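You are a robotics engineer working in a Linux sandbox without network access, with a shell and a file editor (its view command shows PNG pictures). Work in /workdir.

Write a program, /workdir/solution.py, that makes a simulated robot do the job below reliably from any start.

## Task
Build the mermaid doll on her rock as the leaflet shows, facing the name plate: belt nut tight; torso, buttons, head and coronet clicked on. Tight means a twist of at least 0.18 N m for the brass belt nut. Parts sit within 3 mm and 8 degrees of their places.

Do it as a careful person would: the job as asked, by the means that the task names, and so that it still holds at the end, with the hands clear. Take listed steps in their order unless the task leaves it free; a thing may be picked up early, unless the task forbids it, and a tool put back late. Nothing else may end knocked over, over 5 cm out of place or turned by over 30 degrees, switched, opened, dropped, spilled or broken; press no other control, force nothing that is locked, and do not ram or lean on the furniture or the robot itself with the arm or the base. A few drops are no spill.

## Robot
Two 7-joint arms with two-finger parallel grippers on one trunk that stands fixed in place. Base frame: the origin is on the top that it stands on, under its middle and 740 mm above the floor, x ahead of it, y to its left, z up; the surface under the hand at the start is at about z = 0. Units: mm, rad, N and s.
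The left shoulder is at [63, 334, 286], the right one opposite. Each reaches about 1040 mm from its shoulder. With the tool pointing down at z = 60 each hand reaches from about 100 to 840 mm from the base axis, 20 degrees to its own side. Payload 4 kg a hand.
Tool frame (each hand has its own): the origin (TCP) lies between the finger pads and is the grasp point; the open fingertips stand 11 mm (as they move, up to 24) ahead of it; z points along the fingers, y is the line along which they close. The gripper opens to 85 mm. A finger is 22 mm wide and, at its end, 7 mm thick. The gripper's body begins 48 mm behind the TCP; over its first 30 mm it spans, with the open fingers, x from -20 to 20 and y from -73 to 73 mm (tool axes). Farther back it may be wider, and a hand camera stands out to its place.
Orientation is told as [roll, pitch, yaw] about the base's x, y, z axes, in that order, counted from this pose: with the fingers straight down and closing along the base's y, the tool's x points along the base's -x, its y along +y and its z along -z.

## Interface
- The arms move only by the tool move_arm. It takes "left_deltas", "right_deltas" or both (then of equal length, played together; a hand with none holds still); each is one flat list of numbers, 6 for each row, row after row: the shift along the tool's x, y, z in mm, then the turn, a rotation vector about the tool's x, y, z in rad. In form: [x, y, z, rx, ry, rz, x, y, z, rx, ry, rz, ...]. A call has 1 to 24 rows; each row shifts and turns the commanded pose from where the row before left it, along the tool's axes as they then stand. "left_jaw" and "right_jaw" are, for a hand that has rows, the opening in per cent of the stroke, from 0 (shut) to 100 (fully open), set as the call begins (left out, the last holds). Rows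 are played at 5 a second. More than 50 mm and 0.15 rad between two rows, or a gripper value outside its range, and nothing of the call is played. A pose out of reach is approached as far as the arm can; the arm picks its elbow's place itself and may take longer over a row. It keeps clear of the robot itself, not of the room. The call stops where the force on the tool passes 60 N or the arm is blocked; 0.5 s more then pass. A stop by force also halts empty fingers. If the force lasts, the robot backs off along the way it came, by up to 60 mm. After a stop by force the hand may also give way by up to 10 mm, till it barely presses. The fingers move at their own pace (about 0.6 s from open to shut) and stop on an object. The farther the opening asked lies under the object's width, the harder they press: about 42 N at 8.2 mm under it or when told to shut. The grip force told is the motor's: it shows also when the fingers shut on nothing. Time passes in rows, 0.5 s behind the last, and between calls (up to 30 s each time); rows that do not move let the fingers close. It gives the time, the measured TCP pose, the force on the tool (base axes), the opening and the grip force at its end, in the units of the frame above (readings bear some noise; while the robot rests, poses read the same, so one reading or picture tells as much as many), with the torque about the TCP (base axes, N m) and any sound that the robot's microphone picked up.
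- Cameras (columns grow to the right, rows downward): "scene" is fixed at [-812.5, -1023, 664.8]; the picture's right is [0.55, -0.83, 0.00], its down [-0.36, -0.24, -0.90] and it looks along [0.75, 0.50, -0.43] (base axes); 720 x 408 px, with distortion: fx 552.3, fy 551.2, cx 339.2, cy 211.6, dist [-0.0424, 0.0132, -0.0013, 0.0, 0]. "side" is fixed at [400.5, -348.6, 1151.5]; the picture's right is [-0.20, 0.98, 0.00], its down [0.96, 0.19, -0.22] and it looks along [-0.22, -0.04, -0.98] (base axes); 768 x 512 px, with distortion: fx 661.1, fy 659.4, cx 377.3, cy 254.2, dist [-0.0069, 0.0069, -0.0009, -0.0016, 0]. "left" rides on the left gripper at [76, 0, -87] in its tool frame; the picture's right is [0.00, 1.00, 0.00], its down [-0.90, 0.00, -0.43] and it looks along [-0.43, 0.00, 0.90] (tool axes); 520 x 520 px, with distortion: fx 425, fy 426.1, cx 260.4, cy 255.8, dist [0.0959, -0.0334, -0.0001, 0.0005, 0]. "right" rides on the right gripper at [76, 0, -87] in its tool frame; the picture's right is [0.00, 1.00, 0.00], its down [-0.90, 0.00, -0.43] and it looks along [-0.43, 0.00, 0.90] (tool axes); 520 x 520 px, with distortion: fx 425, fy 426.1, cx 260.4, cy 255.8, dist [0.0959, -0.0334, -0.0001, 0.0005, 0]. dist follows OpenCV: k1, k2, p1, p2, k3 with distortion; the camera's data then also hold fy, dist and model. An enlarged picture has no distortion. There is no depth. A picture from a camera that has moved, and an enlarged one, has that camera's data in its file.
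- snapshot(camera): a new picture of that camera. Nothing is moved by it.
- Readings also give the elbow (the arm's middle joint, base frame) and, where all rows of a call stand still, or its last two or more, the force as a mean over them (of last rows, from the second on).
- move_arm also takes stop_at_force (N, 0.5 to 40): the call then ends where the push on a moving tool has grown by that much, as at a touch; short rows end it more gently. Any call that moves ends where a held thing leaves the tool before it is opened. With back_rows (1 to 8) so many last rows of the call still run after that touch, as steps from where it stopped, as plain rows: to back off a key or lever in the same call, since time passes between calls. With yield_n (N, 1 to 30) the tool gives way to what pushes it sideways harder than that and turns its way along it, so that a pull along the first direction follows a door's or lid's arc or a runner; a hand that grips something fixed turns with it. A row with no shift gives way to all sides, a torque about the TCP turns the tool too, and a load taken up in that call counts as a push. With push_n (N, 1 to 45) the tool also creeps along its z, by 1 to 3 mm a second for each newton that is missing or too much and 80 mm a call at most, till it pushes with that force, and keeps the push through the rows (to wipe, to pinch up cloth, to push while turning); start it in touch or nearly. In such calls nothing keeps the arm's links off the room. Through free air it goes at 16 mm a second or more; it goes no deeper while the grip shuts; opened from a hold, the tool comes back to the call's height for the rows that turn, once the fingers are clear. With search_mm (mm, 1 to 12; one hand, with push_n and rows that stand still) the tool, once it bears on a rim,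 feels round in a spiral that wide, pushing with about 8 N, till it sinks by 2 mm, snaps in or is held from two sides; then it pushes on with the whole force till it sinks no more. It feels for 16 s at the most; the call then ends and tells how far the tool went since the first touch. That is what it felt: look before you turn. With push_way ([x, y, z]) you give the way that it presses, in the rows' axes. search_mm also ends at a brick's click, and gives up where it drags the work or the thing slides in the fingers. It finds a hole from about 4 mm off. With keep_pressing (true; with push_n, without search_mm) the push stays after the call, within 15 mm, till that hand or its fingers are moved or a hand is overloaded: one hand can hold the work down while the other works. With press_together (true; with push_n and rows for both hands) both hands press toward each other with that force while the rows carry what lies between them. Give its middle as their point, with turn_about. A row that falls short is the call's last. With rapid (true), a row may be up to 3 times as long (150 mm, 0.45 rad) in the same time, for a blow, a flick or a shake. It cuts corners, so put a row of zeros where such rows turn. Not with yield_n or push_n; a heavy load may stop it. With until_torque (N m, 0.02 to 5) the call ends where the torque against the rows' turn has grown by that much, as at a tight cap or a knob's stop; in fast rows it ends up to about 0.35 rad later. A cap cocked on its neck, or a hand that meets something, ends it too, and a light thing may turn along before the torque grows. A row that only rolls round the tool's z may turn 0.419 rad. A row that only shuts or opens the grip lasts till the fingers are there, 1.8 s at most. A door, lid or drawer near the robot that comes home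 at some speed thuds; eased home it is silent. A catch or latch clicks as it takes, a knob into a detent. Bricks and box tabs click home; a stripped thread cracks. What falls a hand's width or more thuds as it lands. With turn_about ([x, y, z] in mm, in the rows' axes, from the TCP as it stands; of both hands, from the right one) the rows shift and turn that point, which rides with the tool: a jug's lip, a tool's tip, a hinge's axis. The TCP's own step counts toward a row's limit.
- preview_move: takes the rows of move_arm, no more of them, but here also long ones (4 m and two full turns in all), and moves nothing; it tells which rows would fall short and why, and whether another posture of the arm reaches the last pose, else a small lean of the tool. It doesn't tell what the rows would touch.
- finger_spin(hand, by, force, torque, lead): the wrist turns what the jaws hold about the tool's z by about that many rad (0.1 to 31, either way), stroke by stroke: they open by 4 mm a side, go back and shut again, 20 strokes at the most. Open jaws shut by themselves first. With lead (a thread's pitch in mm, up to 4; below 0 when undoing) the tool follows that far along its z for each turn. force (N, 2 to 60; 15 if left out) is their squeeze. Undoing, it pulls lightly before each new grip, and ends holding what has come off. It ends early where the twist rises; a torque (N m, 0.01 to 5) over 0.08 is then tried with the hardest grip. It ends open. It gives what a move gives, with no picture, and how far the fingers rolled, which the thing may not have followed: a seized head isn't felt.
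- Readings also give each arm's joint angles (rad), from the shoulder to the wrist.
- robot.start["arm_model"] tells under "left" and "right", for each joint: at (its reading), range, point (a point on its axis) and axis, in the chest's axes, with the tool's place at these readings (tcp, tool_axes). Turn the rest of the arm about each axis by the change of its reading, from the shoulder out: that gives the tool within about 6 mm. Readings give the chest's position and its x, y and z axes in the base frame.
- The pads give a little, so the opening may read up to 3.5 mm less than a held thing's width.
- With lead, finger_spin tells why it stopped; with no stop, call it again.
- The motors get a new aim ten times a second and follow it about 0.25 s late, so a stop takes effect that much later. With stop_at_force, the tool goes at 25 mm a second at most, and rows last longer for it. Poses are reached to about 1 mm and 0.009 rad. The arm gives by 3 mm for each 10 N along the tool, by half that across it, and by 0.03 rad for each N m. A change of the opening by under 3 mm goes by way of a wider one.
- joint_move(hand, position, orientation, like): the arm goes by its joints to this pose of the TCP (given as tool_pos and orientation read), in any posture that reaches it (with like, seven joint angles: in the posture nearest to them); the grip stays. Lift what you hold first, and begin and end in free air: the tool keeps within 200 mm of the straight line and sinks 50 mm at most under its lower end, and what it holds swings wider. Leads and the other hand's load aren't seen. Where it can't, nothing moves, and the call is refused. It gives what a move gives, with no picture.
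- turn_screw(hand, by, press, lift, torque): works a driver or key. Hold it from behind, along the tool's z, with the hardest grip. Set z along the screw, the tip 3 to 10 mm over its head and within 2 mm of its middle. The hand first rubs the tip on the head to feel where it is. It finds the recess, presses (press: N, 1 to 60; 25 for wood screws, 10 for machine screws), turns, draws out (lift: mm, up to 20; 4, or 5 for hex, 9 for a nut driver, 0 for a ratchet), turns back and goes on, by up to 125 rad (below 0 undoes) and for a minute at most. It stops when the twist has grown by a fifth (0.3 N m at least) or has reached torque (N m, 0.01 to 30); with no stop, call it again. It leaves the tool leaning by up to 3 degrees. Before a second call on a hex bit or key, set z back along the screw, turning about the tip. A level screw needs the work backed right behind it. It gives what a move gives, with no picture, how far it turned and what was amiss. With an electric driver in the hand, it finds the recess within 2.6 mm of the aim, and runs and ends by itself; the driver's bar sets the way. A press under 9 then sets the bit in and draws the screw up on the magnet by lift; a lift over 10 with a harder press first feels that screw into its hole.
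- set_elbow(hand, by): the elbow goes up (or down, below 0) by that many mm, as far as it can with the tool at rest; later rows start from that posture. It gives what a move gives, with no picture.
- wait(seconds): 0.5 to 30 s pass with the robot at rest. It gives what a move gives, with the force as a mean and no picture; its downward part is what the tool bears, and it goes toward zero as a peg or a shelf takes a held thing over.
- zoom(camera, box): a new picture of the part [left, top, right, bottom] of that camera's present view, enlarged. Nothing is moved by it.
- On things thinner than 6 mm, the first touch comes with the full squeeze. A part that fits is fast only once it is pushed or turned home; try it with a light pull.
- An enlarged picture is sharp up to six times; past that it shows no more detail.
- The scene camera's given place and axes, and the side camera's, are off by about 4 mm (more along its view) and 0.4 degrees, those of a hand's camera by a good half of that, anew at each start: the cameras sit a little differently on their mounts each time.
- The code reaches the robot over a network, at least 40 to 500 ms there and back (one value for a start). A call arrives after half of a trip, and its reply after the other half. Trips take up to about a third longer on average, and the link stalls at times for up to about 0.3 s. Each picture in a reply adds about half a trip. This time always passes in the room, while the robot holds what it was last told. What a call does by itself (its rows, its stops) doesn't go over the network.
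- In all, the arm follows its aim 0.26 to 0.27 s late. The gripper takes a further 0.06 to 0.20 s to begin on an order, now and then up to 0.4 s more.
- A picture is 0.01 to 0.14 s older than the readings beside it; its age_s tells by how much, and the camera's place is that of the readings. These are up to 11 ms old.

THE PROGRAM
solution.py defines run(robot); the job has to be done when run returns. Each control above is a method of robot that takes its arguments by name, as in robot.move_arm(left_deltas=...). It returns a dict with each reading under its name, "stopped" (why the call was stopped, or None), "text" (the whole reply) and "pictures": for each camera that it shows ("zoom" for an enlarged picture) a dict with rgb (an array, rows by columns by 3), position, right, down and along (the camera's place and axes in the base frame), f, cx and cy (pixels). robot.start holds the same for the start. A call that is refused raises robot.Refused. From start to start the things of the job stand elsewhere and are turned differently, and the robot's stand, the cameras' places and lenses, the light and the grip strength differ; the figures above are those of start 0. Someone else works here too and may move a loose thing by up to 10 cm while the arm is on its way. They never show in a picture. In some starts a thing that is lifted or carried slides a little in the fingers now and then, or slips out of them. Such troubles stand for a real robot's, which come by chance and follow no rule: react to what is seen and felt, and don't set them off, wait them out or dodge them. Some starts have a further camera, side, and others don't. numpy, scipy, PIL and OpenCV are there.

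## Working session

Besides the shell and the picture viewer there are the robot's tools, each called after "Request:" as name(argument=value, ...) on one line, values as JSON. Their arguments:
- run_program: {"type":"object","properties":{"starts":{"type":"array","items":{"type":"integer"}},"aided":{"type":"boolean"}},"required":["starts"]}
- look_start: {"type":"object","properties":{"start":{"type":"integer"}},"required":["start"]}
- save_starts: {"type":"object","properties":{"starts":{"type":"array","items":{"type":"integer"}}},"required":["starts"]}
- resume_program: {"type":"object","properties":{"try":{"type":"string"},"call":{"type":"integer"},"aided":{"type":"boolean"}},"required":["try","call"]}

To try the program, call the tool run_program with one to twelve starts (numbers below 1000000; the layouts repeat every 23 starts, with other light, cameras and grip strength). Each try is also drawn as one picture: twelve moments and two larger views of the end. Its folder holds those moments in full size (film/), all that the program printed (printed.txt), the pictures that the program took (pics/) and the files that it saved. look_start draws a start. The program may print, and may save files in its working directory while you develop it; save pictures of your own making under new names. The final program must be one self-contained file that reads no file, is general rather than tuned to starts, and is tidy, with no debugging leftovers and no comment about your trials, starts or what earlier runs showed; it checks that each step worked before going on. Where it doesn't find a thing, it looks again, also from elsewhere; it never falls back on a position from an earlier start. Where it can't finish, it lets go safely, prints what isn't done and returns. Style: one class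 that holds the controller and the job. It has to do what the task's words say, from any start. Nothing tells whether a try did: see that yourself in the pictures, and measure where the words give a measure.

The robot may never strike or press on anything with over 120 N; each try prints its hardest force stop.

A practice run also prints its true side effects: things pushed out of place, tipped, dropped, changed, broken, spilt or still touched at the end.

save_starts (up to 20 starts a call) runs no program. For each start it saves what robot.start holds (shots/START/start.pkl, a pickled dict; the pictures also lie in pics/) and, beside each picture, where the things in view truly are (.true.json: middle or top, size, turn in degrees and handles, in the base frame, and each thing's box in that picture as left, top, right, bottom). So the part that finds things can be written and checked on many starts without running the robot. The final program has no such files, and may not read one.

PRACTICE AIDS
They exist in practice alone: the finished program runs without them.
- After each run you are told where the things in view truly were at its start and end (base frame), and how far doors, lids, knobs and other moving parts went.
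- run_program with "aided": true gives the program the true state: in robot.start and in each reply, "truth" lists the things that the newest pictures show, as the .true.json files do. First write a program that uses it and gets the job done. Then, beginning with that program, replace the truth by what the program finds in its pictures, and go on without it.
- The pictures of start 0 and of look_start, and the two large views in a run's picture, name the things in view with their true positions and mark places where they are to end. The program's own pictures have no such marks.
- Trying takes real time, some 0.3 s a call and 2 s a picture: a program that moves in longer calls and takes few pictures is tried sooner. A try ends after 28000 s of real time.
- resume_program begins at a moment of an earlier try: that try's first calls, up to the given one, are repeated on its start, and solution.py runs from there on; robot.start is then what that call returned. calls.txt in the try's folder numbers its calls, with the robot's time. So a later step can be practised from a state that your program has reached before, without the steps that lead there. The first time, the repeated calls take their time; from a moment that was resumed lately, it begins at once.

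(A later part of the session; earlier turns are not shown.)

View /tmp/side.png

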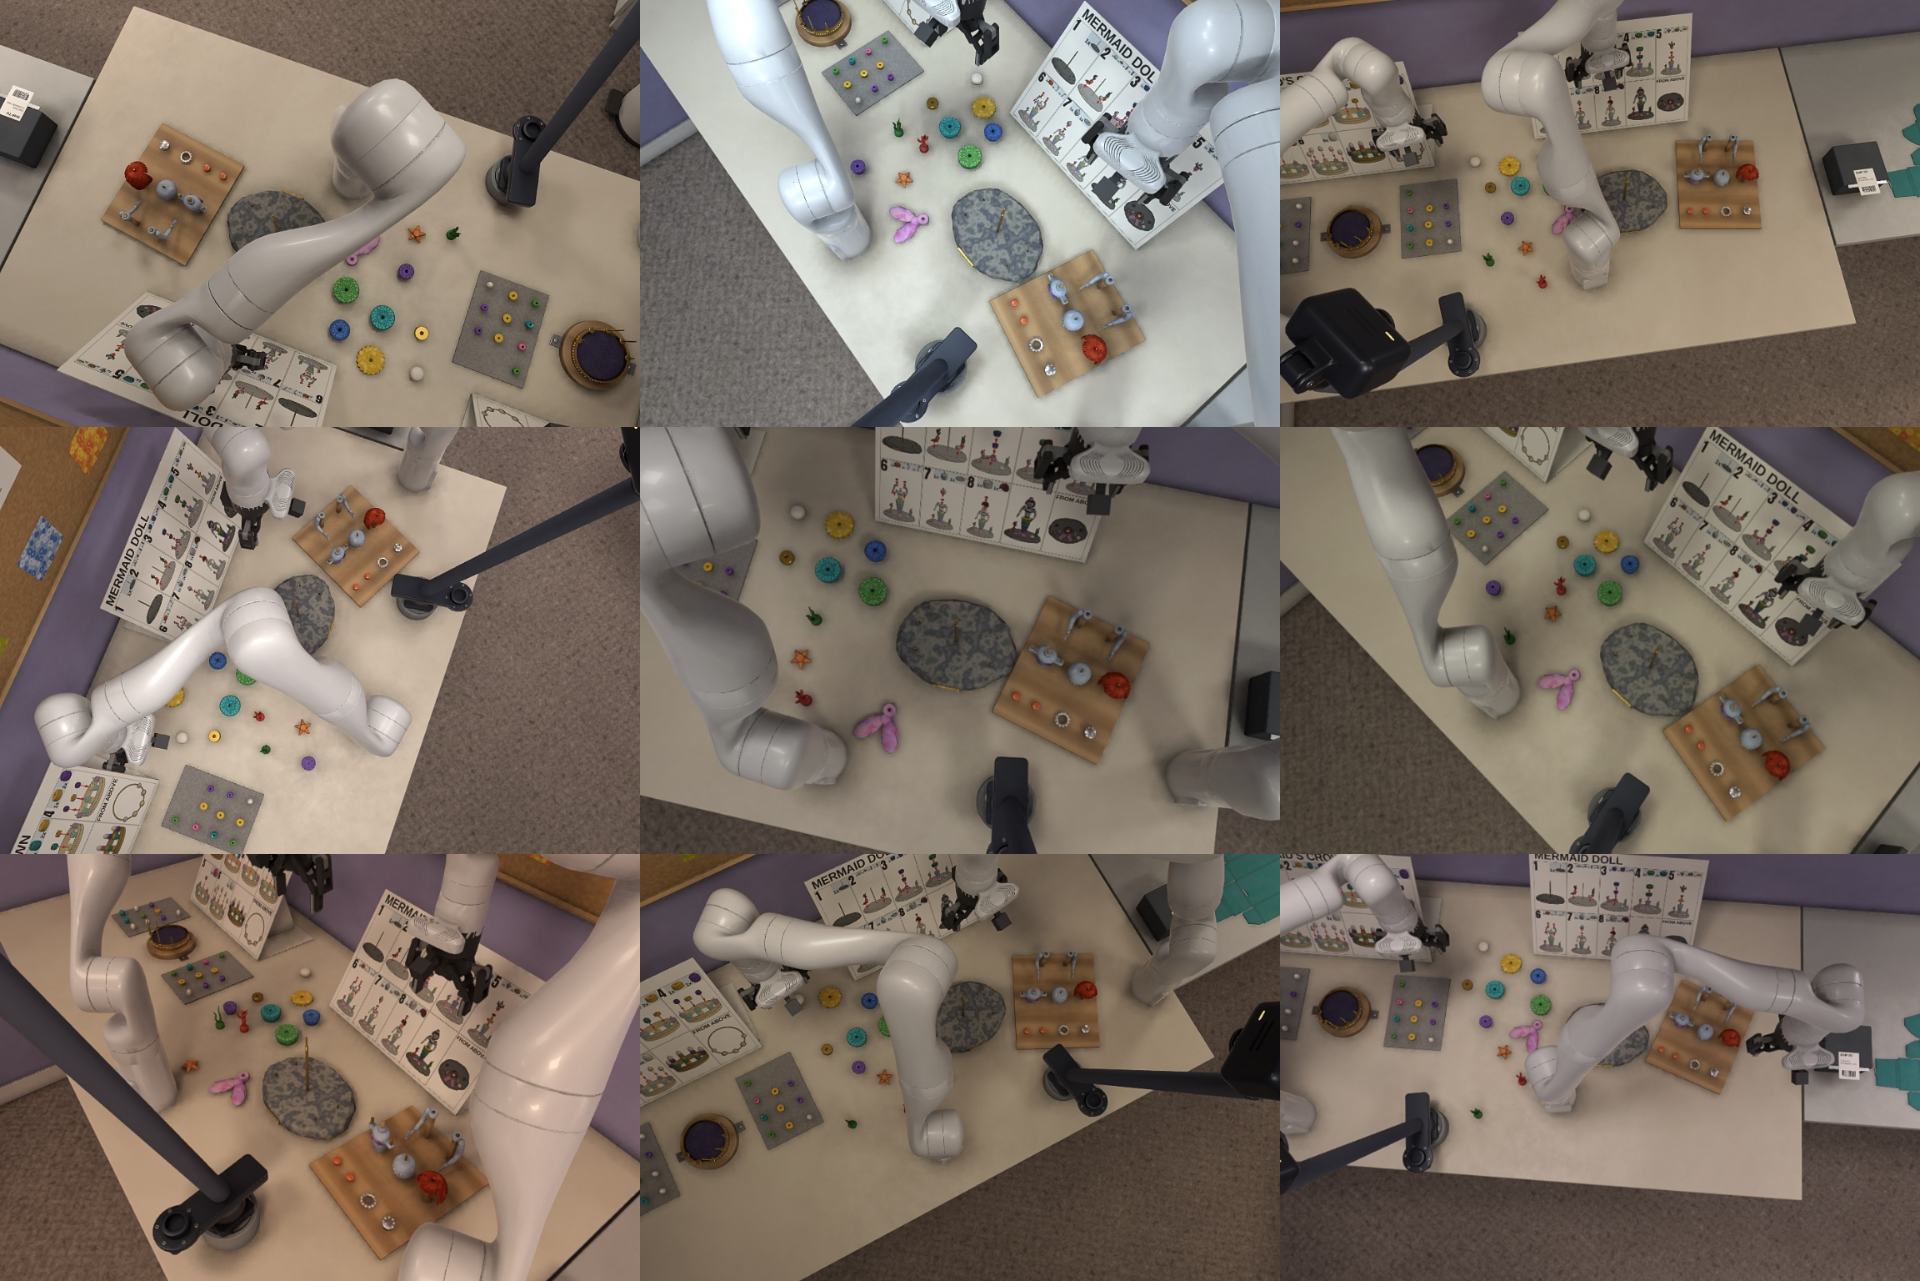

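View /tmp/scene.png

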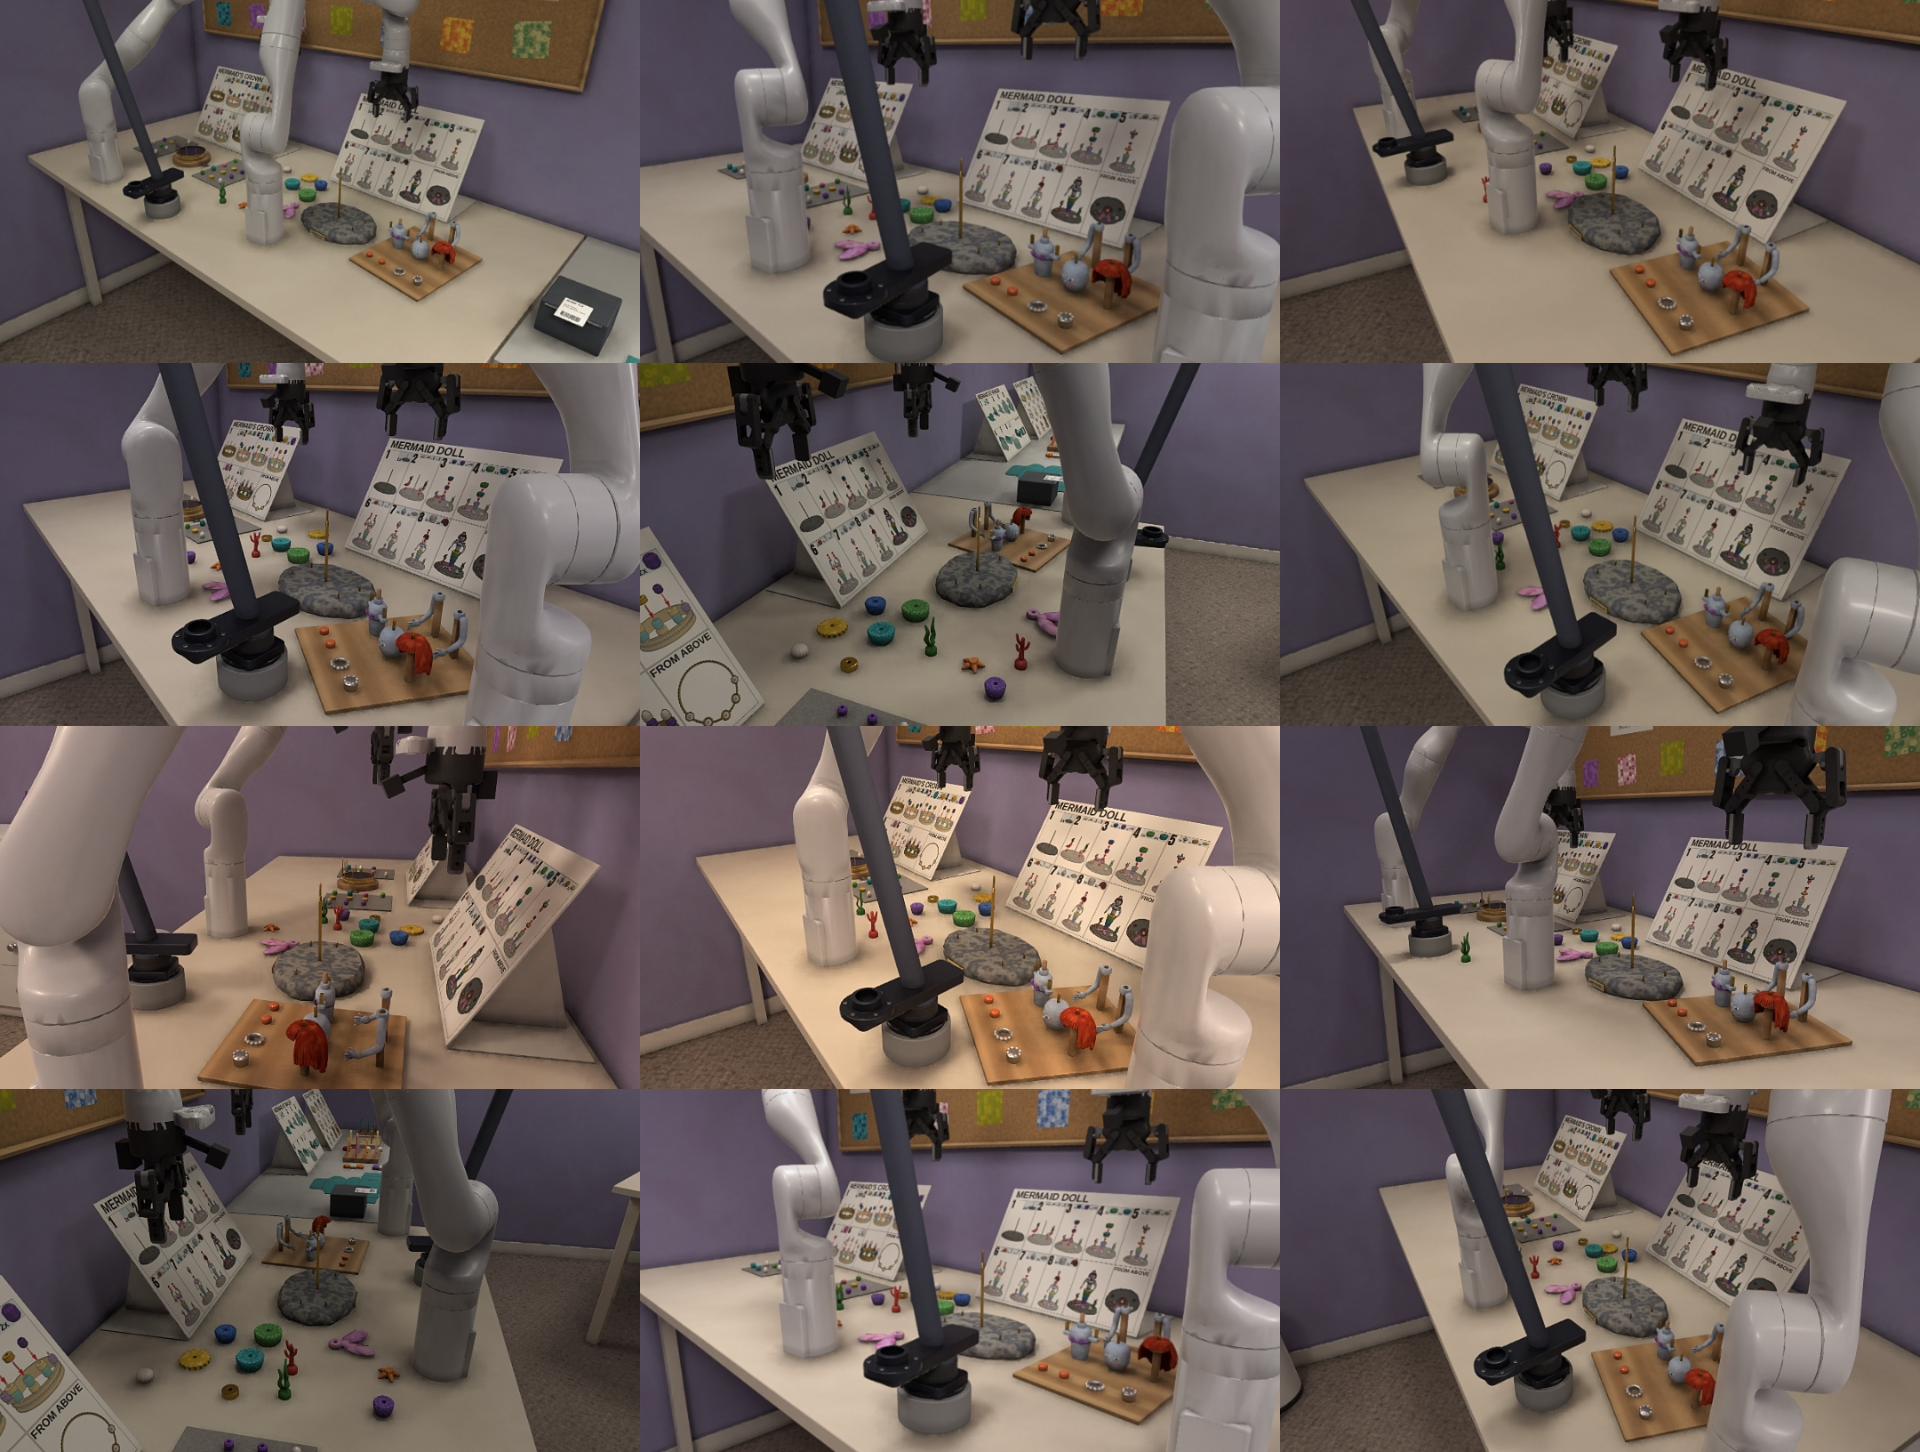

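```bash
cd /workdir; cat > solution.py <<'E'
import numpy as np, cv2, json
def run(robot):
    print(json.dumps(robot.start.get('truth'), default=str)[:3000])
    boxes = {'l1':[380,90,500,190],'l2':[490,100,610,200],'l3':[360,160,480,260],'l4':[470,175,590,275],
      'tray':[420,230,600,340],'tray2':[360,290,520,385],'rock':[300,170,440,320],'parts':[190,200,360,310]}
    for k,b in boxes.items():
        r = robot.zoom(camera='scene', box=b)
        p = r['pictures']['zoom']
        print(k, p['rgb'].shape, {a:v for a,v in p.items() if a!='rgb'}, r['time'] if 'time' in r else r['text'])
        cv2.imwrite(f'z_{k}.png', p['rgb'][...,::-1])
E
```

```text
(no output)
```

Request:
run_program(starts=[1], aided=true)

```text
start 1: the program ran to its end; ended at 5 s after 8 calls; force stops 0; side effects: none; picture: runs/003_start1/film.png
truly, at the start (base frame, mm): display rock middle [279.0, 101.0, 88.0], turned -99.0 degrees; pink tail fin middle [172.0, 257.0, 6.0], turned -126.0 degrees; purple tail section middle [183.0, 428.0, 12.0], turned -80.0 degrees; blue tail section middle [452.0, 266.0, 12.0], turned -99.0 degrees; teal tail section middle [394.0, 346.0, 12.0], turned -99.0 degrees; green tail section middle [371.0, 264.0, 12.0], turned -99.0 degrees; yellow hip frill middle [492.0, 329.0, 5.0], turned -97.0 degrees; right doll arm middle [325.0, -118.0, 53.0], turned -111.0 degrees; left doll arm middle [299.0, -186.0, 53.0], turned -111.0 degrees; pearl necklace middle [160.0, -110.0, 12.0], turned -111.0 degrees; red yarn wig middle [222.0, -191.0, 47.0], turned -111.0 degrees; red coral middle [320.0, 357.0, 31.0], turned -99.0 degrees; felt seaweed middle [308.0, 428.0, 35.0], turned -134.0 degrees; orange starfish middle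 [234.0, 336.0, 7.0], turned -134.0 degrees; white sea urchin middle [537.0, 392.0, 10.0], turned -113.0 degrees; brass belt nut middle [416.0, 424.0, 6.0], turned -99.0 degrees
truly, at the end (base frame, mm): display rock middle [279.0, 101.0, 88.0], turned -99.0 degrees; pink tail fin middle [172.0, 257.0, 6.0], turned -126.0 degrees; purple tail section middle [183.0, 428.0, 12.0], turned -80.0 degrees; blue tail section middle [452.0, 266.0, 12.0], turned -99.0 degrees; teal tail section middle [394.0, 346.0, 12.0], turned -99.0 degrees; green tail section middle [371.0, 264.0, 12.0], turned -99.0 degrees; yellow hip frill middle [492.0, 329.0, 5.0], turned -97.0 degrees; right doll arm middle [325.0, -118.0, 53.0], turned -111.0 degrees; left doll arm middle [299.0, -186.0, 53.0], turned -111.0 degrees; pearl necklace middle [160.0, -110.0, 12.0], turned -111.0 degrees; red yarn wig middle [222.0, -191.0, 47.0], turned -111.0 degrees; red coral middle [320.0, 357.0, 31.0], turned -99.0 degrees; felt seaweed middle [308.0, 428.0, 35.0], turned -134.0 degrees; orange starfish middle [234.0, 336.0, 7.0], turned -134.0 degrees; white sea urchin middle [537.0, 392.0, 10.0], turned -113.0 degrees; brass belt nut middle [416.0, 424.0, 6.0], turned -99.0 degrees
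": [416.0, 424.0, 6.0], "size": [28.0, 28.0, 12.0], "yaw": -99.0, "tilt": 0, "foot_top_z": [0.0, 12.0]}]
l1 (411, 720, 3) {'position': array([-420.6, -360.9,  360.8]), 'right': array([ 0.5865, -0.81  ,  0.    ]), 'down': array([-0.2216, -0.1604, -0.9619]), 'along': array([ 0.7791,  0.5641, -0.2735]), 'f': 2255.2, 'cx': -53.3, 'cy': 499.6, 'age_s': 0.106} 4.08 times; it has an f, cx and cy of its own
l2 (411, 720, 3) {'position': array([-420.6, -360.9,  360.8]), 'right': array([ 0.5865, -0.81  ,  0.    ]), 'down': array([-0.2216, -0.1604, -0.9619]), 'along': array([ 0.7791,  0.5641, -0.2735]), 'f': 2245.5, 'cx': -504.1, 'cy': 458.5, 'age_s': 0.08} 4.07 times; it has an f, cx and cy of its own
l3 (411, 720, 3) {'position': array([-420.6, -360.9,  360.8]), 'right': array([ 0.5865, -0.81  ,  0.    ]), 'down': array([-0.2216, -0.1604, -0.9619]), 'along': array([ 0.7791,  0.5641, -0.2735]), 'f': 2261.1, 'cx': 28.0, 'cy': 211.9, 'age_s': 0.083} 4.09 times; it has an f, cx and cy of its own
l4 (411, 720, 3) {'position': array([-420.6, -360.9,  360.8]), 'right': array([ 0.5865, -0.81  ,  0.    ]), 'down': array([-0.2216, -0.1604, -0.9619]), 'along': array([ 0.7791,  0.5641, -0.2735]), 'f': 2247.4, 'cx': -421.8, 'cy': 149.9, 'age_s': 0.101} 4.07 times; it has an f, cx and cy of its own
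tray (411, 720, 3) {'position': array([-420.6, -360.9,  360.8]), 'right': array([ 0.5865, -0.81  ,  0.    ]), 'down': array([-0.2216, -0.1604, -0.9619]), 'along': array([ 0.7791,  0.5641, -0.2735]), 'f': 2030.4, 'cx': -273.7, 'cy': -68.0, 'age_s': 0.095} 3.68 times; it has an f, cx and cy of its own
tray2 (411, 720, 3) {'position': array([-420.6, -360.9,  360.8]), 'right': array([ 0.5865, -0.81  ,  0.    ]), 'down': array([-0.2216, -0.1604, -0.9619]), 'along': array([ 0.7791,  0.5641, -0.2735]), 'f': 2346.6, 'cx': -72.1, 'cy': -334.5, 'age_s': 0.108} 4.25 times; it has an f, cx and cy of its own
rock (411, 720, 3) {'position': array([-420.6, -360.9,  360.8]), 'right': array([ 0.5865, -0.81  ,  0.    ]), 'down': array([-0.2216, -0.1604, -0.9619]), 'along': array([ 0.7791,  0.5641, -0.2735]), 'f': 1506.9, 'cx': 275.4, 'cy': 113.8, 'age_s': 0.089} 2.73 times; it has an f, cx and cy of its own
parts (411, 720, 3) {'position': array([-420.6, -360.9,  360.8]), 'right': array([ 0.5865, -0.81  ,  0.    ]), 'down': array([-0.2216, -0.1604, -0.9619]), 'along': array([ 0.7791,  0.5641, -0.2735]), 'f': 2051.2, 'cx': 599.6, 'cy': 43.0, 'age_s': 0.103} 3.71 times; it has an f, cx and cy of its own
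```

```bash
cd /workdir; ls -R runs | head -60; cat runs/003_start1/calls.txt; cat > /tmp/grid.py <<'E'
import sys, cv2, numpy as np
out=sys.argv[1]; n=int(sys.argv[2]); w=int(sys.argv[3]); fs=sys.argv[4:]
ims=[]
for f in fs:
    im=cv2.imread(f); h=int(round(im.shape[0]*w/im.shape[1]))
    im=cv2.resize(im,(w,h),interpolation=cv2.INTER_CUBIC if w>im.shape[1] else cv2.INTER_AREA)
    cv2.putText(im,f.split('/')[-1][:-4],(4,14),0,0.5,(0,255,255),1)
    ims.append(im)
H=max(i.shape[0] for i in ims)
ims=[np.pad(i,((0,H-i.shape[0]),(0,0),(0,0))) for i in ims]
while len(ims)%n: ims.append(np.zeros_like(ims[0]))
cv2.imwrite(out,np.vstack([np.hstack(ims[i:i+n]) for i in range(0,len(ims),n)]))
E
cp /tmp/grid.py /workdir/grid.py; D=runs/003_start1; F=$(find $D -name 'z_l*.png' | sort); python3 grid.py /tmp/g.png 2 960 $F;  F=$(find $D -name 'z_[trp]*.png' | sort); python3 grid.py /tmp/g2.png 2 960 $F
```

```text
runs:
003_start1

runs/003_start1:
calls.txt
film
film.png
pics
printed.txt
solution.py
z_l1.png
z_l2.png
z_l3.png
z_l4.png
z_parts.png
z_rock.png
z_tray.png
z_tray2.png

runs/003_start1/film:
00_0s.png
01_0s.png
02_0s.png
03_0s.png
04_0s.png
05_0s.png
06_5s.png
07_5s.png
08_5s.png
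09_5s.png
10_5s.png
11_5s.png

runs/003_start1/pics:
000_left.json
000_left.png
000_right.json
000_right.png
000_scene.json
000_scene.png
000_side.json
000_side.png
001_zoom.json
001_zoom.png
002_zoom.json
002_zoom.png
003_zoom.json
003_zoom.png
004_zoom.json
004_zoom.png
005_zoom.json
005_zoom.png
006_zoom.json
006_zoom.png
007_zoom.json
007_zoom.png
008_zoom.json
008_zoom.png
1 0.3 s zoom
2 0.9 s zoom
3 1.6 s zoom
4 2.2 s zoom
5 2.8 s zoom
6 3.5 s zoom
7 4.1 s zoom
8 4.8 s zoom
```

View /tmp/g.png

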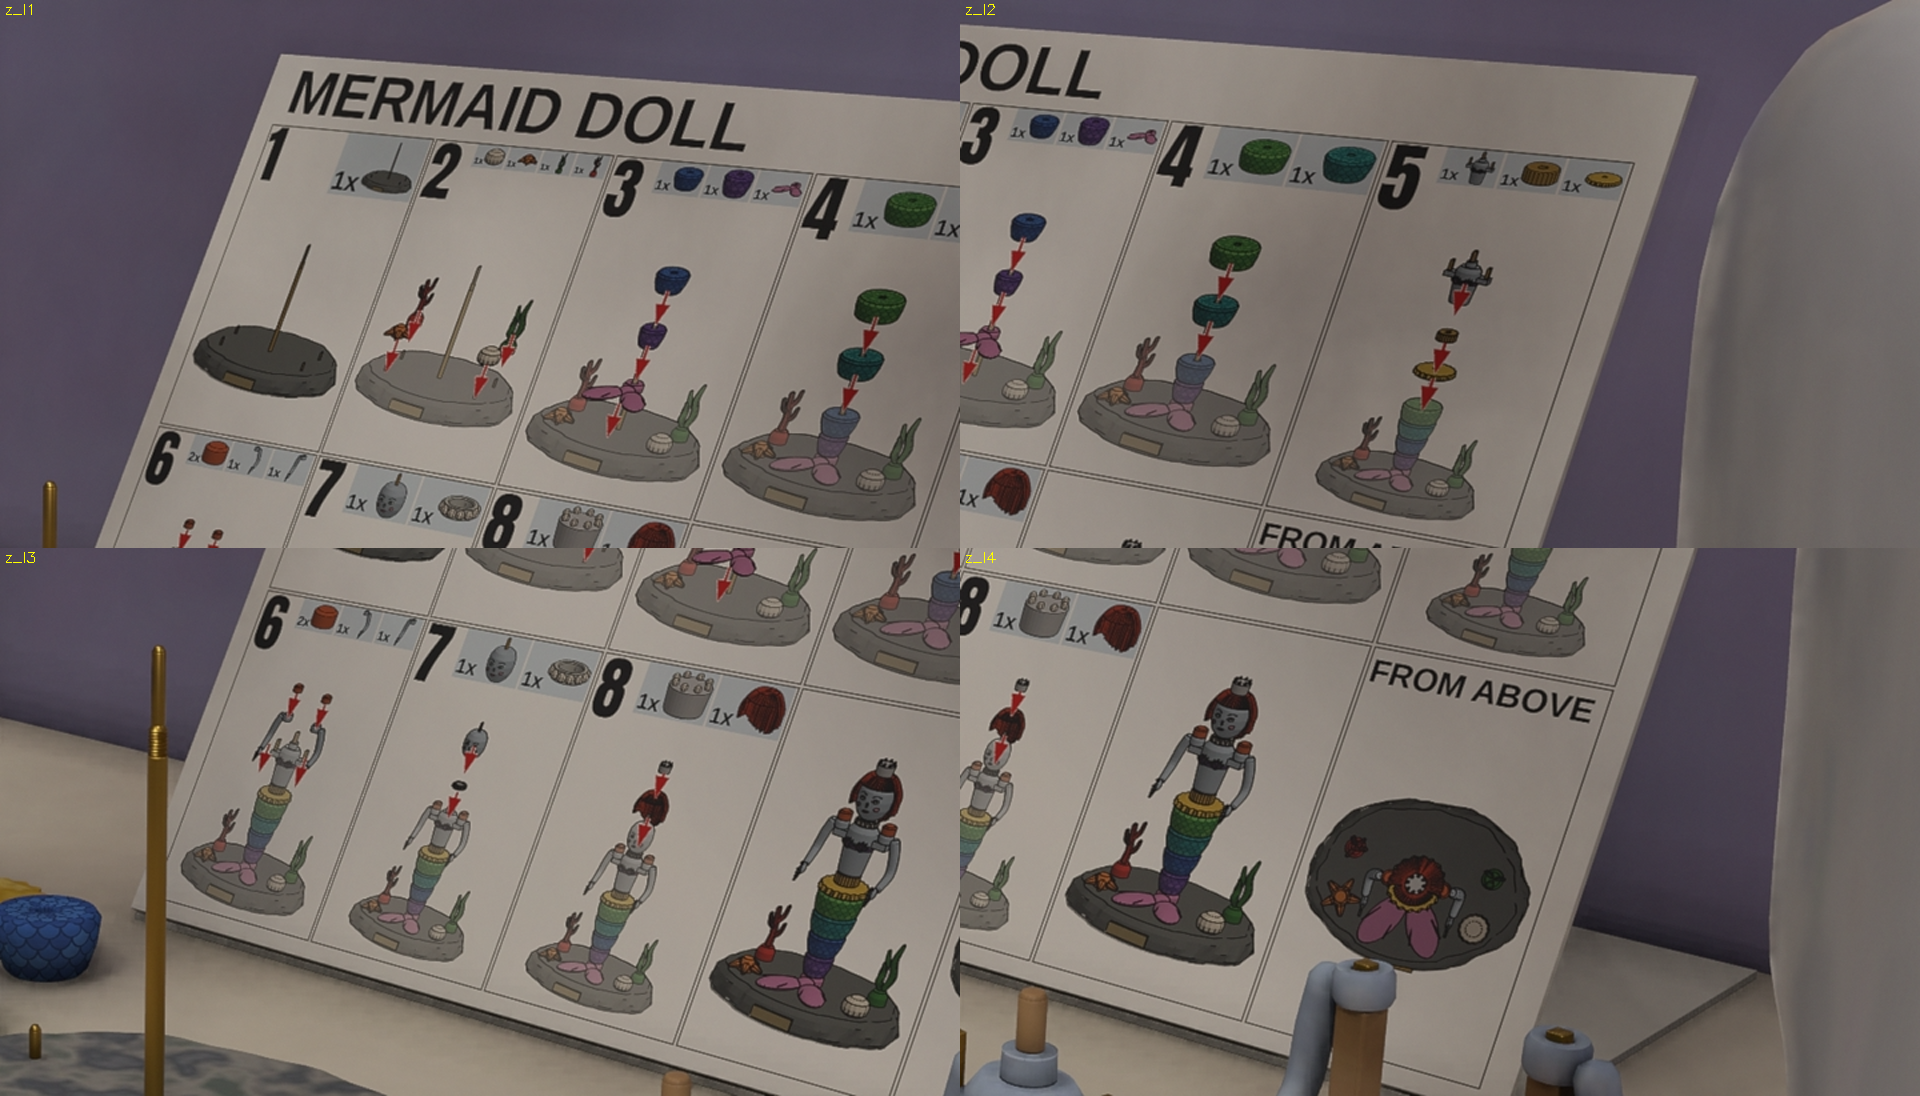

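View /tmp/g2.png

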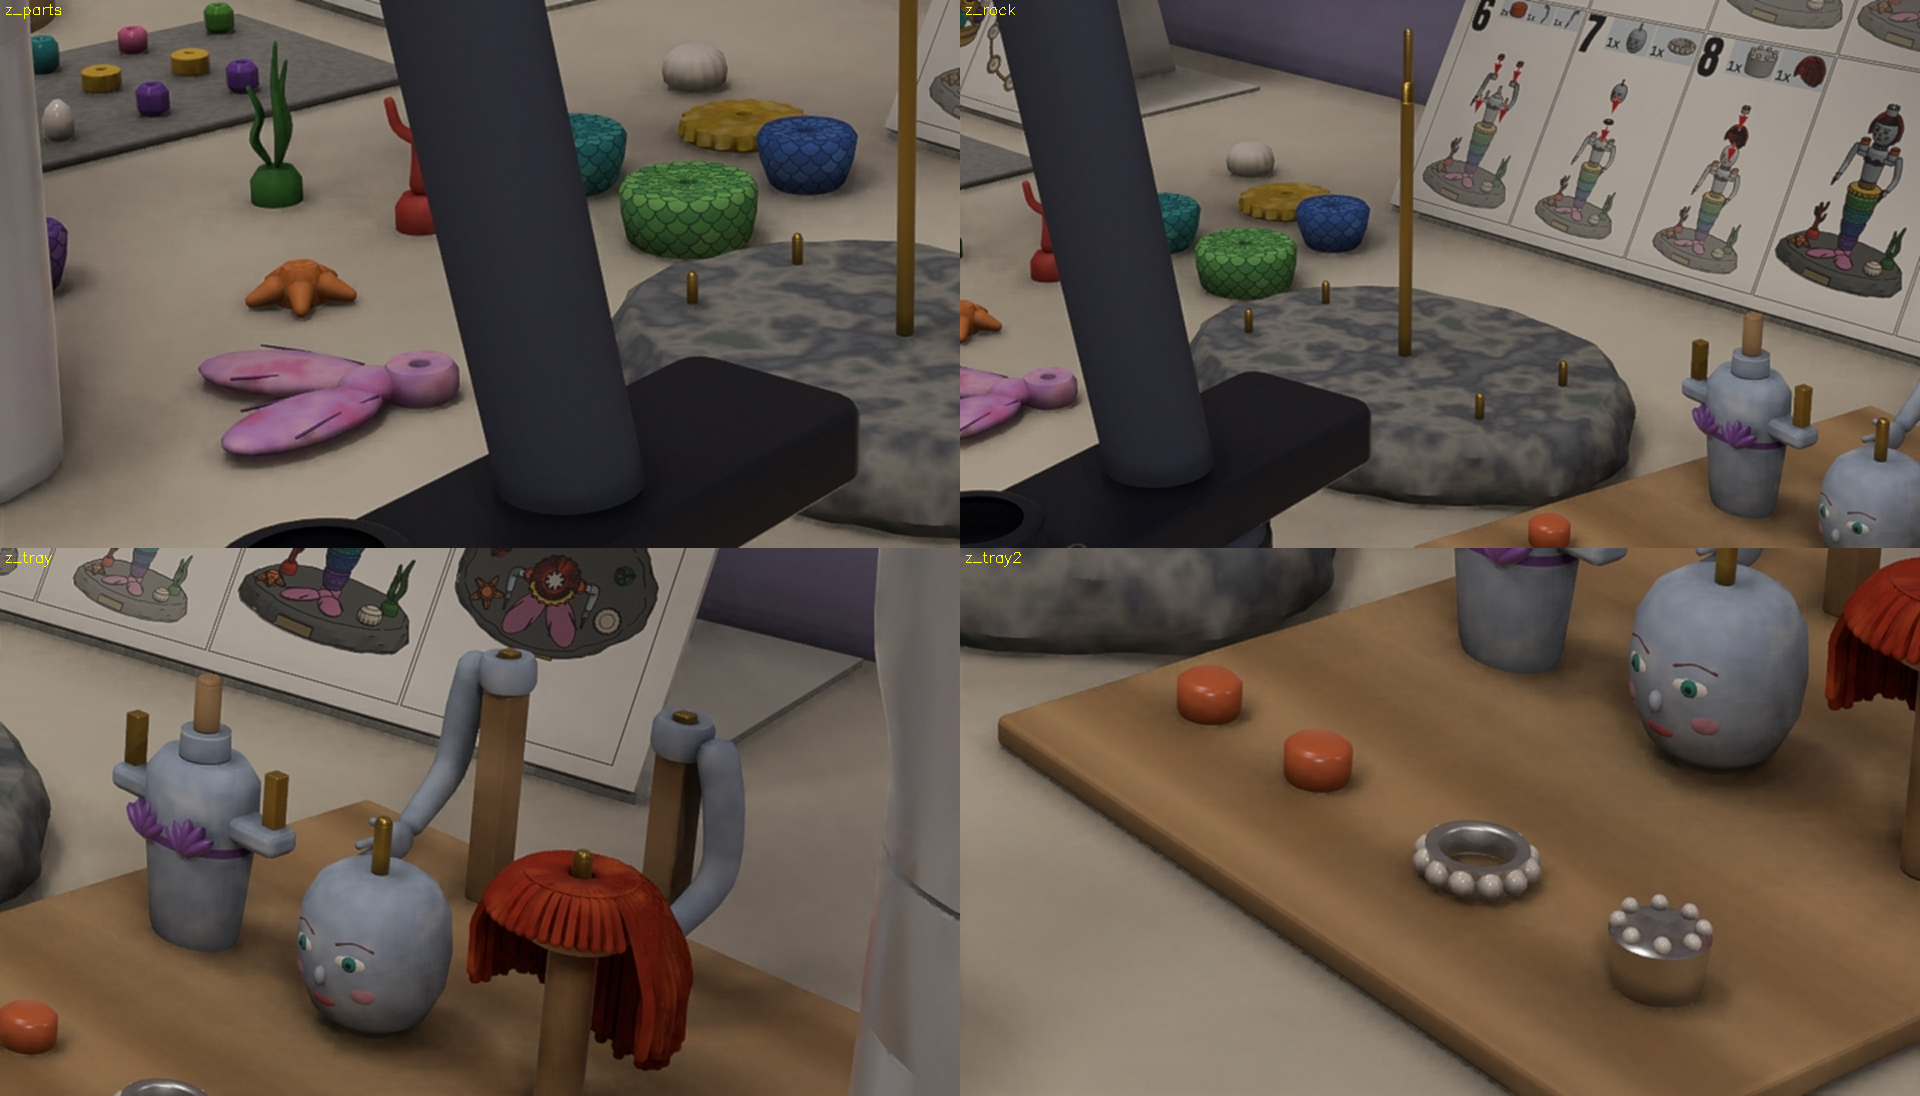

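View /workdir/runs/003_start1/film.png

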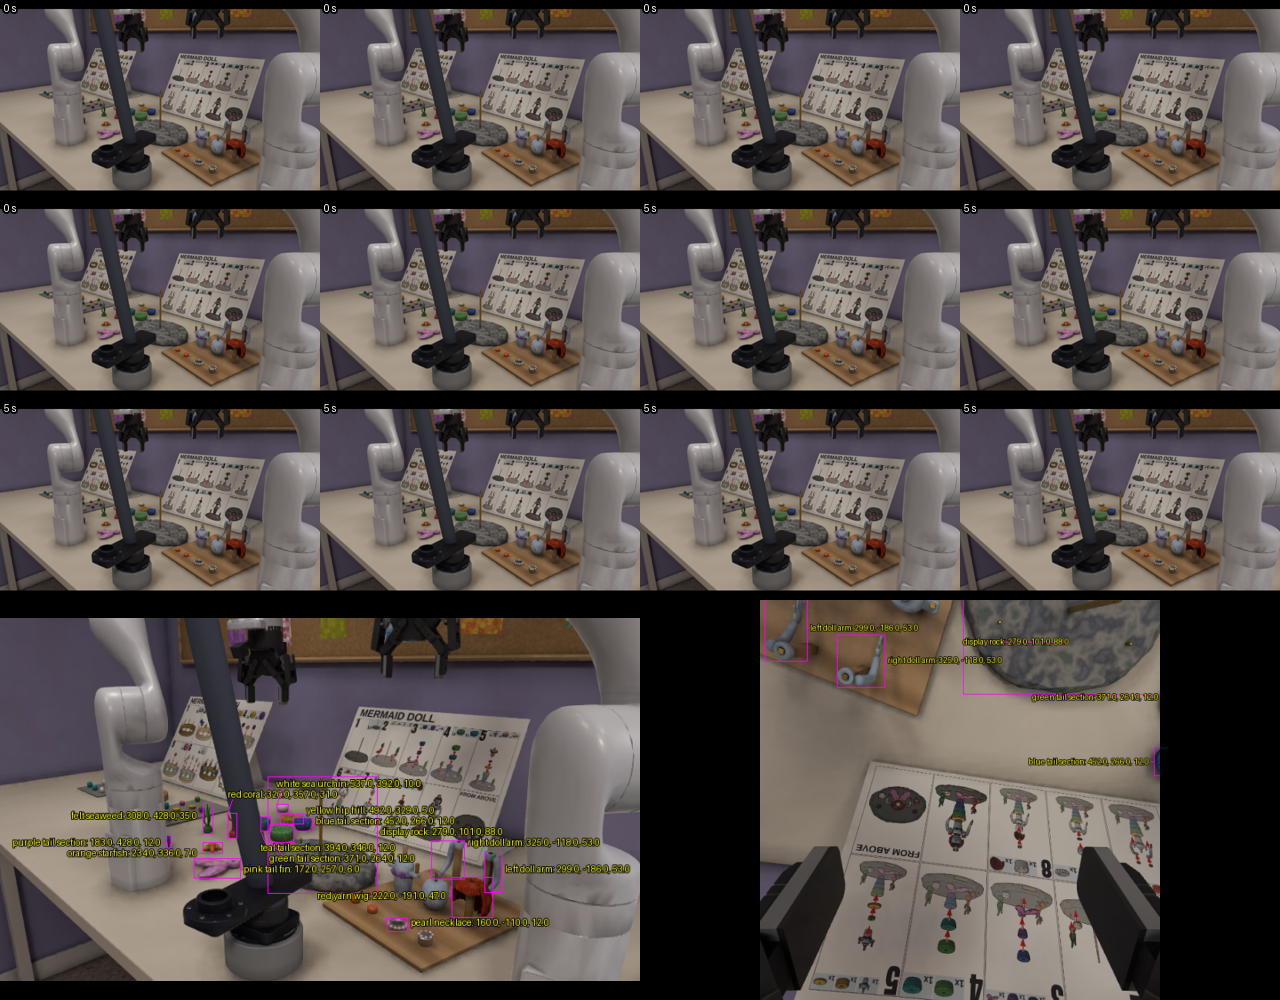

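```bash
cd /workdir; head -c 3200 runs/003_start1/printed.txt; python3 - <<'E'
import json,glob
S={}
for f in glob.glob('shots/*/pics/*.true.json'):
    for t in json.load(open(f))['things']:
        S.setdefault(t['name'],set()).add((tuple(t['size']),tuple(t['foot_top_z']),t['tilt'],tuple(k for k in t if k not in('name','centre','size','yaw','tilt','foot_top_z','box'))))
for k,v in S.items(): print(k,v)
E
```

```text
[{"name": "display rock", "centre": [279.0, 101.0, 88.0], "size": [224.0, 172.0, 177.0], "yaw": -99.0, "tilt": 0, "foot_top_z": [0.0, 177.0]}, {"name": "pink tail fin", "centre": [172.0, 257.0, 6.0], "size": [82.0, 83.0, 12.0], "yaw": -126.0, "tilt": 0, "foot_top_z": [0.0, 12.0]}, {"name": "purple tail section", "centre": [183.0, 428.0, 12.0], "size": [33.0, 33.0, 24.0], "yaw": -80.0, "tilt": 0, "foot_top_z": [0.0, 24.0]}, {"name": "blue tail section", "centre": [452.0, 266.0, 12.0], "size": [42.0, 42.0, 24.0], "yaw": -99.0, "tilt": 0, "foot_top_z": [0.0, 24.0]}, {"name": "teal tail section", "centre": [394.0, 346.0, 12.0], "size": [50.0, 50.0, 24.0], "yaw": -99.0, "tilt": 0, "foot_top_z": [0.0, 24.0]}, {"name": "green tail section", "centre": [371.0, 264.0, 12.0], "size": [54.0, 54.0, 24.0], "yaw": -99.0, "tilt": 0, "foot_top_z": [0.0, 24.0]}, {"name": "yellow hip frill", "centre": [492.0, 329.0, 5.0], "size": [57.0, 57.0, 10.0], "yaw": -97.0, "tilt": 0, "foot_top_z": [0.0, 10.0]}, {"name": "right doll arm", "centre": [325.0, -118.0, 53.0], "size": [32.0, 52.0, 65.0], "yaw": -111.0, "tilt": 4, "foot_top_z": [19.0, 87.0]}, {"name": "left doll arm", "centre": [299.0, -186.0, 53.0], "size": [32.0, 52.0, 65.0], "yaw": -111.0, "tilt": 4, "foot_top_z": [19.0, 87.0]}, {"name": "pearl necklace", "centre": [160.0, -110.0, 12.0], "size": [27.0, 27.0, 7.0], "yaw": -111.0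, "tilt": 0, "foot_top_z": [8.0, 15.0]}, {"name": "red yarn wig", "centre": [222.0, -191.0, 47.0], "size": [54.0, 50.0, 60.0], "yaw": -111.0, "tilt": 0, "foot_top_z": [17.0, 77.0]}, {"name": "red coral", "centre": [320.0, 357.0, 31.0], "size": [24.0, 23.0, 62.0], "yaw": -99.0, "tilt": 0, "foot_top_z": [0.0, 62.0]}, {"name": "felt seaweed", "centre": [308.0, 428.0, 35.0], "size": [23.0, 21.0, 70.0], "yaw": -134.0, "tilt": 0, "foot_top_z": [0.0, 70.0]}, {"name": "orange starfish", "centre": [234.0, 336.0, 7.0], "size": [39.0, 40.0, 14.0], "yaw": -134.0, "tilt": 0, "foot_top_z": [0.0, 14.0]}, {"name": "white sea urchin", "centre": [537.0, 392.0, 10.0], "size": [30.0, 30.0, 19.0], "yaw": -113.0, "tilt": 0, "foot_top_z": [0.0, 19.0]}, {"name": "brass belt nut", "centre": [416.0, 424.0, 6.0], "size": [28.0, 28.0, 12.0], "yaw": -99.0, "tilt": 0, "foot_top_z": [0.0, 12.0]}]
l1 (411, 720, 3) {'position': array([-420.6, -360.9,  360.8]), 'right': array([ 0.5865, -0.81  ,  0.    ]), 'down': array([-0.2216, -0.1604, -0.9619]), 'along': array([ 0.7791,  0.5641, -0.2735]), 'f': 2255.2, 'cx': -53.3, 'cy': 499.6, 'age_s': 0.106} 4.08 times; it has an f, cx and cy of its own
l2 (411, 720, 3) {'position': array([-420.6, -360.9,  360.8]), 'right': array([ 0.5865, -0.81  ,  0.    ]), 'down': array([-0.2216, -0.1604, -0.9619]), 'along': array([ 0.7791,  0.5641, -0.2735]), 'f': 2245.5, 'cx': -504.1, 'cy': 458.5, 'age_s': 0.08} 4.07 times; it has an f, cx and cy of its own
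l3 (411, 720, 3) {'position': array([-420.6, -360.9,  360.8]), 'right': array([ 0.5865, -0.81  ,  0.    ]), 'down': array([-0.2216, -0.1604, -0.9619]), 'along': array([ 0.7791,  0.5641, -0.2735]), 'f': 2261.1, 'cx': 28.0, 'cy': 211.9, 'age_s': 0.083} 4.09 times; it has an f, cx and cy of its own
l4 (411, 720, 3) {'position': array([-420.6, display rock {((224.0, 172.0, 177.0), (0.0, 177.0), 0, ())}
pink tail fin {((82.0, 83.0, 12.0), (0.0, 12.0), 0, ())}
purple tail section {((33.0, 33.0, 24.0), (0.0, 24.0), 0, ())}
blue tail section {((42.0, 42.0, 24.0), (0.0, 24.0), 0, ())}
teal tail section {((50.0, 50.0, 24.0), (0.0, 24.0), 0, ())}
green tail section {((54.0, 54.0, 24.0), (0.0, 24.0), 0, ())}
yellow hip frill {((57.0, 57.0, 10.0), (0.0, 10.0), 0, ())}
right doll arm {((32.0, 52.0, 65.0), (19.0, 87.0), 4, ())}
left doll arm {((32.0, 52.0, 65.0), (19.0, 87.0), 4, ())}
pearl necklace {((27.0, 27.0, 7.0), (8.0, 15.0), 0, ())}
red yarn wig {((54.0, 50.0, 60.0), (17.0, 77.0), 0, ())}
red coral {((24.0, 23.0, 62.0), (0.0, 62.0), 0, ())}
felt seaweed {((23.0, 21.0, 70.0), (0.0, 70.0), 0, ())}
orange starfish {((39.0, 40.0, 14.0), (0.0, 14.0), 0, ())}
white sea urchin {((30.0, 30.0, 19.0), (0.0, 19.0), 0, ())}
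brass belt nut {((28.0, 28.0, 12.0), (0.0, 12.0), 0, ())}
doll torso {((66.0, 29.0, 80.0), (8.0, 88.0), 0, ())}
```

```bash
cd /workdir; cat > lib.py <<'E'
import numpy as np, cv2, json, time, pickle, os
from scipy.spatial.transform import Rotation as Rot
R0 = np.diag([-1.0, 1.0, -1.0])
def ori2R(o): return Rot.from_euler('xyz', o).as_matrix() @ R0
def R2ori(R): return Rot.from_matrix(R @ R0).as_euler('xyz')
def down(yaw_deg, pitch_deg=0, roll_deg=0):
    return Rot.from_euler('z', yaw_deg, degrees=True).as_matrix() @ Rot.from_euler('y', pitch_deg, degrees=True).as_matrix() @ Rot.from_euler('x', roll_deg, degrees=True).as_matrix() @ R0
class Ctl:
    def __init__(s, robot):
        s.r = robot; s.last = dict(robot.start); s.n = 0
    def upd(s, r):
        s.last.update(r); return r
    def pose(s, h):
        return np.array(s.last[h+'_tool_pos'], float), ori2R(s.last[h+'_orientation'])
    def rows(s, p, R, p1, R1, step=45, ang=0.14):
        rv = Rot.from_matrix(R.T @ R1).as_rotvec()
        n = max(1, int(np.ceil(max(np.linalg.norm(p1-p)/step, np.linalg.norm(rv)/ang))))
        out = []
        for i in range(n):
            Ri = R @ Rot.from_rotvec(rv*i/n).as_matrix()
            out.append(list(Ri.T @ (p1-p)/n) + list(rv/n))
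        return out
    def go(s, h, p1, R1=None, jaw=None, step=45, ang=0.14, still=0, **kw):
        p, R = s.pose(h)
        if R1 is None: R1 = R
        rows = s.rows(p, R, np.array(p1, float), R1, step, ang) + [[0]*6]*still
        while rows:
            a = {h+'_deltas': [float(v) for r in rows[:24] for v in r]}
            if jaw is not None: a[h+'_jaw'] = float(jaw)
            r = s.upd(s.r.move_arm(**a, **kw)); rows = rows[24:]
            if r['stopped']: print('STOPPED', r['stopped']); break
        return r
    def save(s, name, pic, h=None):
        d = dict(pic)
        if h: d['tool'] = s.pose(h)
        d['truth'] = s.last.get('truth')
        pickle.dump(d, open(name+'.pkl', 'wb'))
        cv2.imwrite(name+'.png', pic['rgb'][..., ::-1])
E
cat > solution.py <<'E'
import sys, os
print(os.getcwd(), os.listdir('.'), os.path.exists('/workdir/lib.py'))
sys.path.insert(0,'/workdir')
from lib import *
def run(robot):
    c = Ctl(robot)
    t=time.time()
    r = c.go('right', [330,-130,330], down(0))
    print(time.time()-t, list(r), list(r['pictures'])); print(r['text'])
    t=time.time()
    r = c.go('right', [280,-130,230], down(0))
    print(time.time()-t, list(r['pictures'])); print(r['text'])
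    c.save('a', r['pictures']['right'], 'right')
    t=time.time()
    r = c.go('left', [400,330,300], down(0))
    print(time.time()-t, list(r['pictures'])); print(r['text'])
    c.save('b', r['pictures']['left'], 'left')
    t=time.time()
    r = robot.snapshot(camera='left'); print(time.time()-t, list(r), r['text'])
    t=time.time()
    r = robot.zoom(camera='left', box=[100,100,300,300]); print(time.time()-t, list(r), r['text'], r['pictures']['zoom']['rgb'].shape)
    t=time.time()
    r = robot.wait(seconds=0.5); print(time.time()-t, r['text'])
    t=time.time()
    r = robot.preview_move(left_deltas=[250,0,280,0,0,0]); print(time.time()-t, r)
    r = robot.preview_move(left_deltas=[330,0,280,0,0,0]); print(time.time()-t, r)
    r = robot.preview_move(left_deltas=[0,0,0,0,0,3.0, 0,0,0,0,0,3.0]); print(time.time()-t, r)
    t=time.time()
    r = robot.joint_move(hand='left', position=[350,300,280], orientation=[0,0,0.5]); print(time.time()-t, r['text'])
    print([m for m in dir(robot) if not m.startswith('_')])
E
```

```text
(no output)
```

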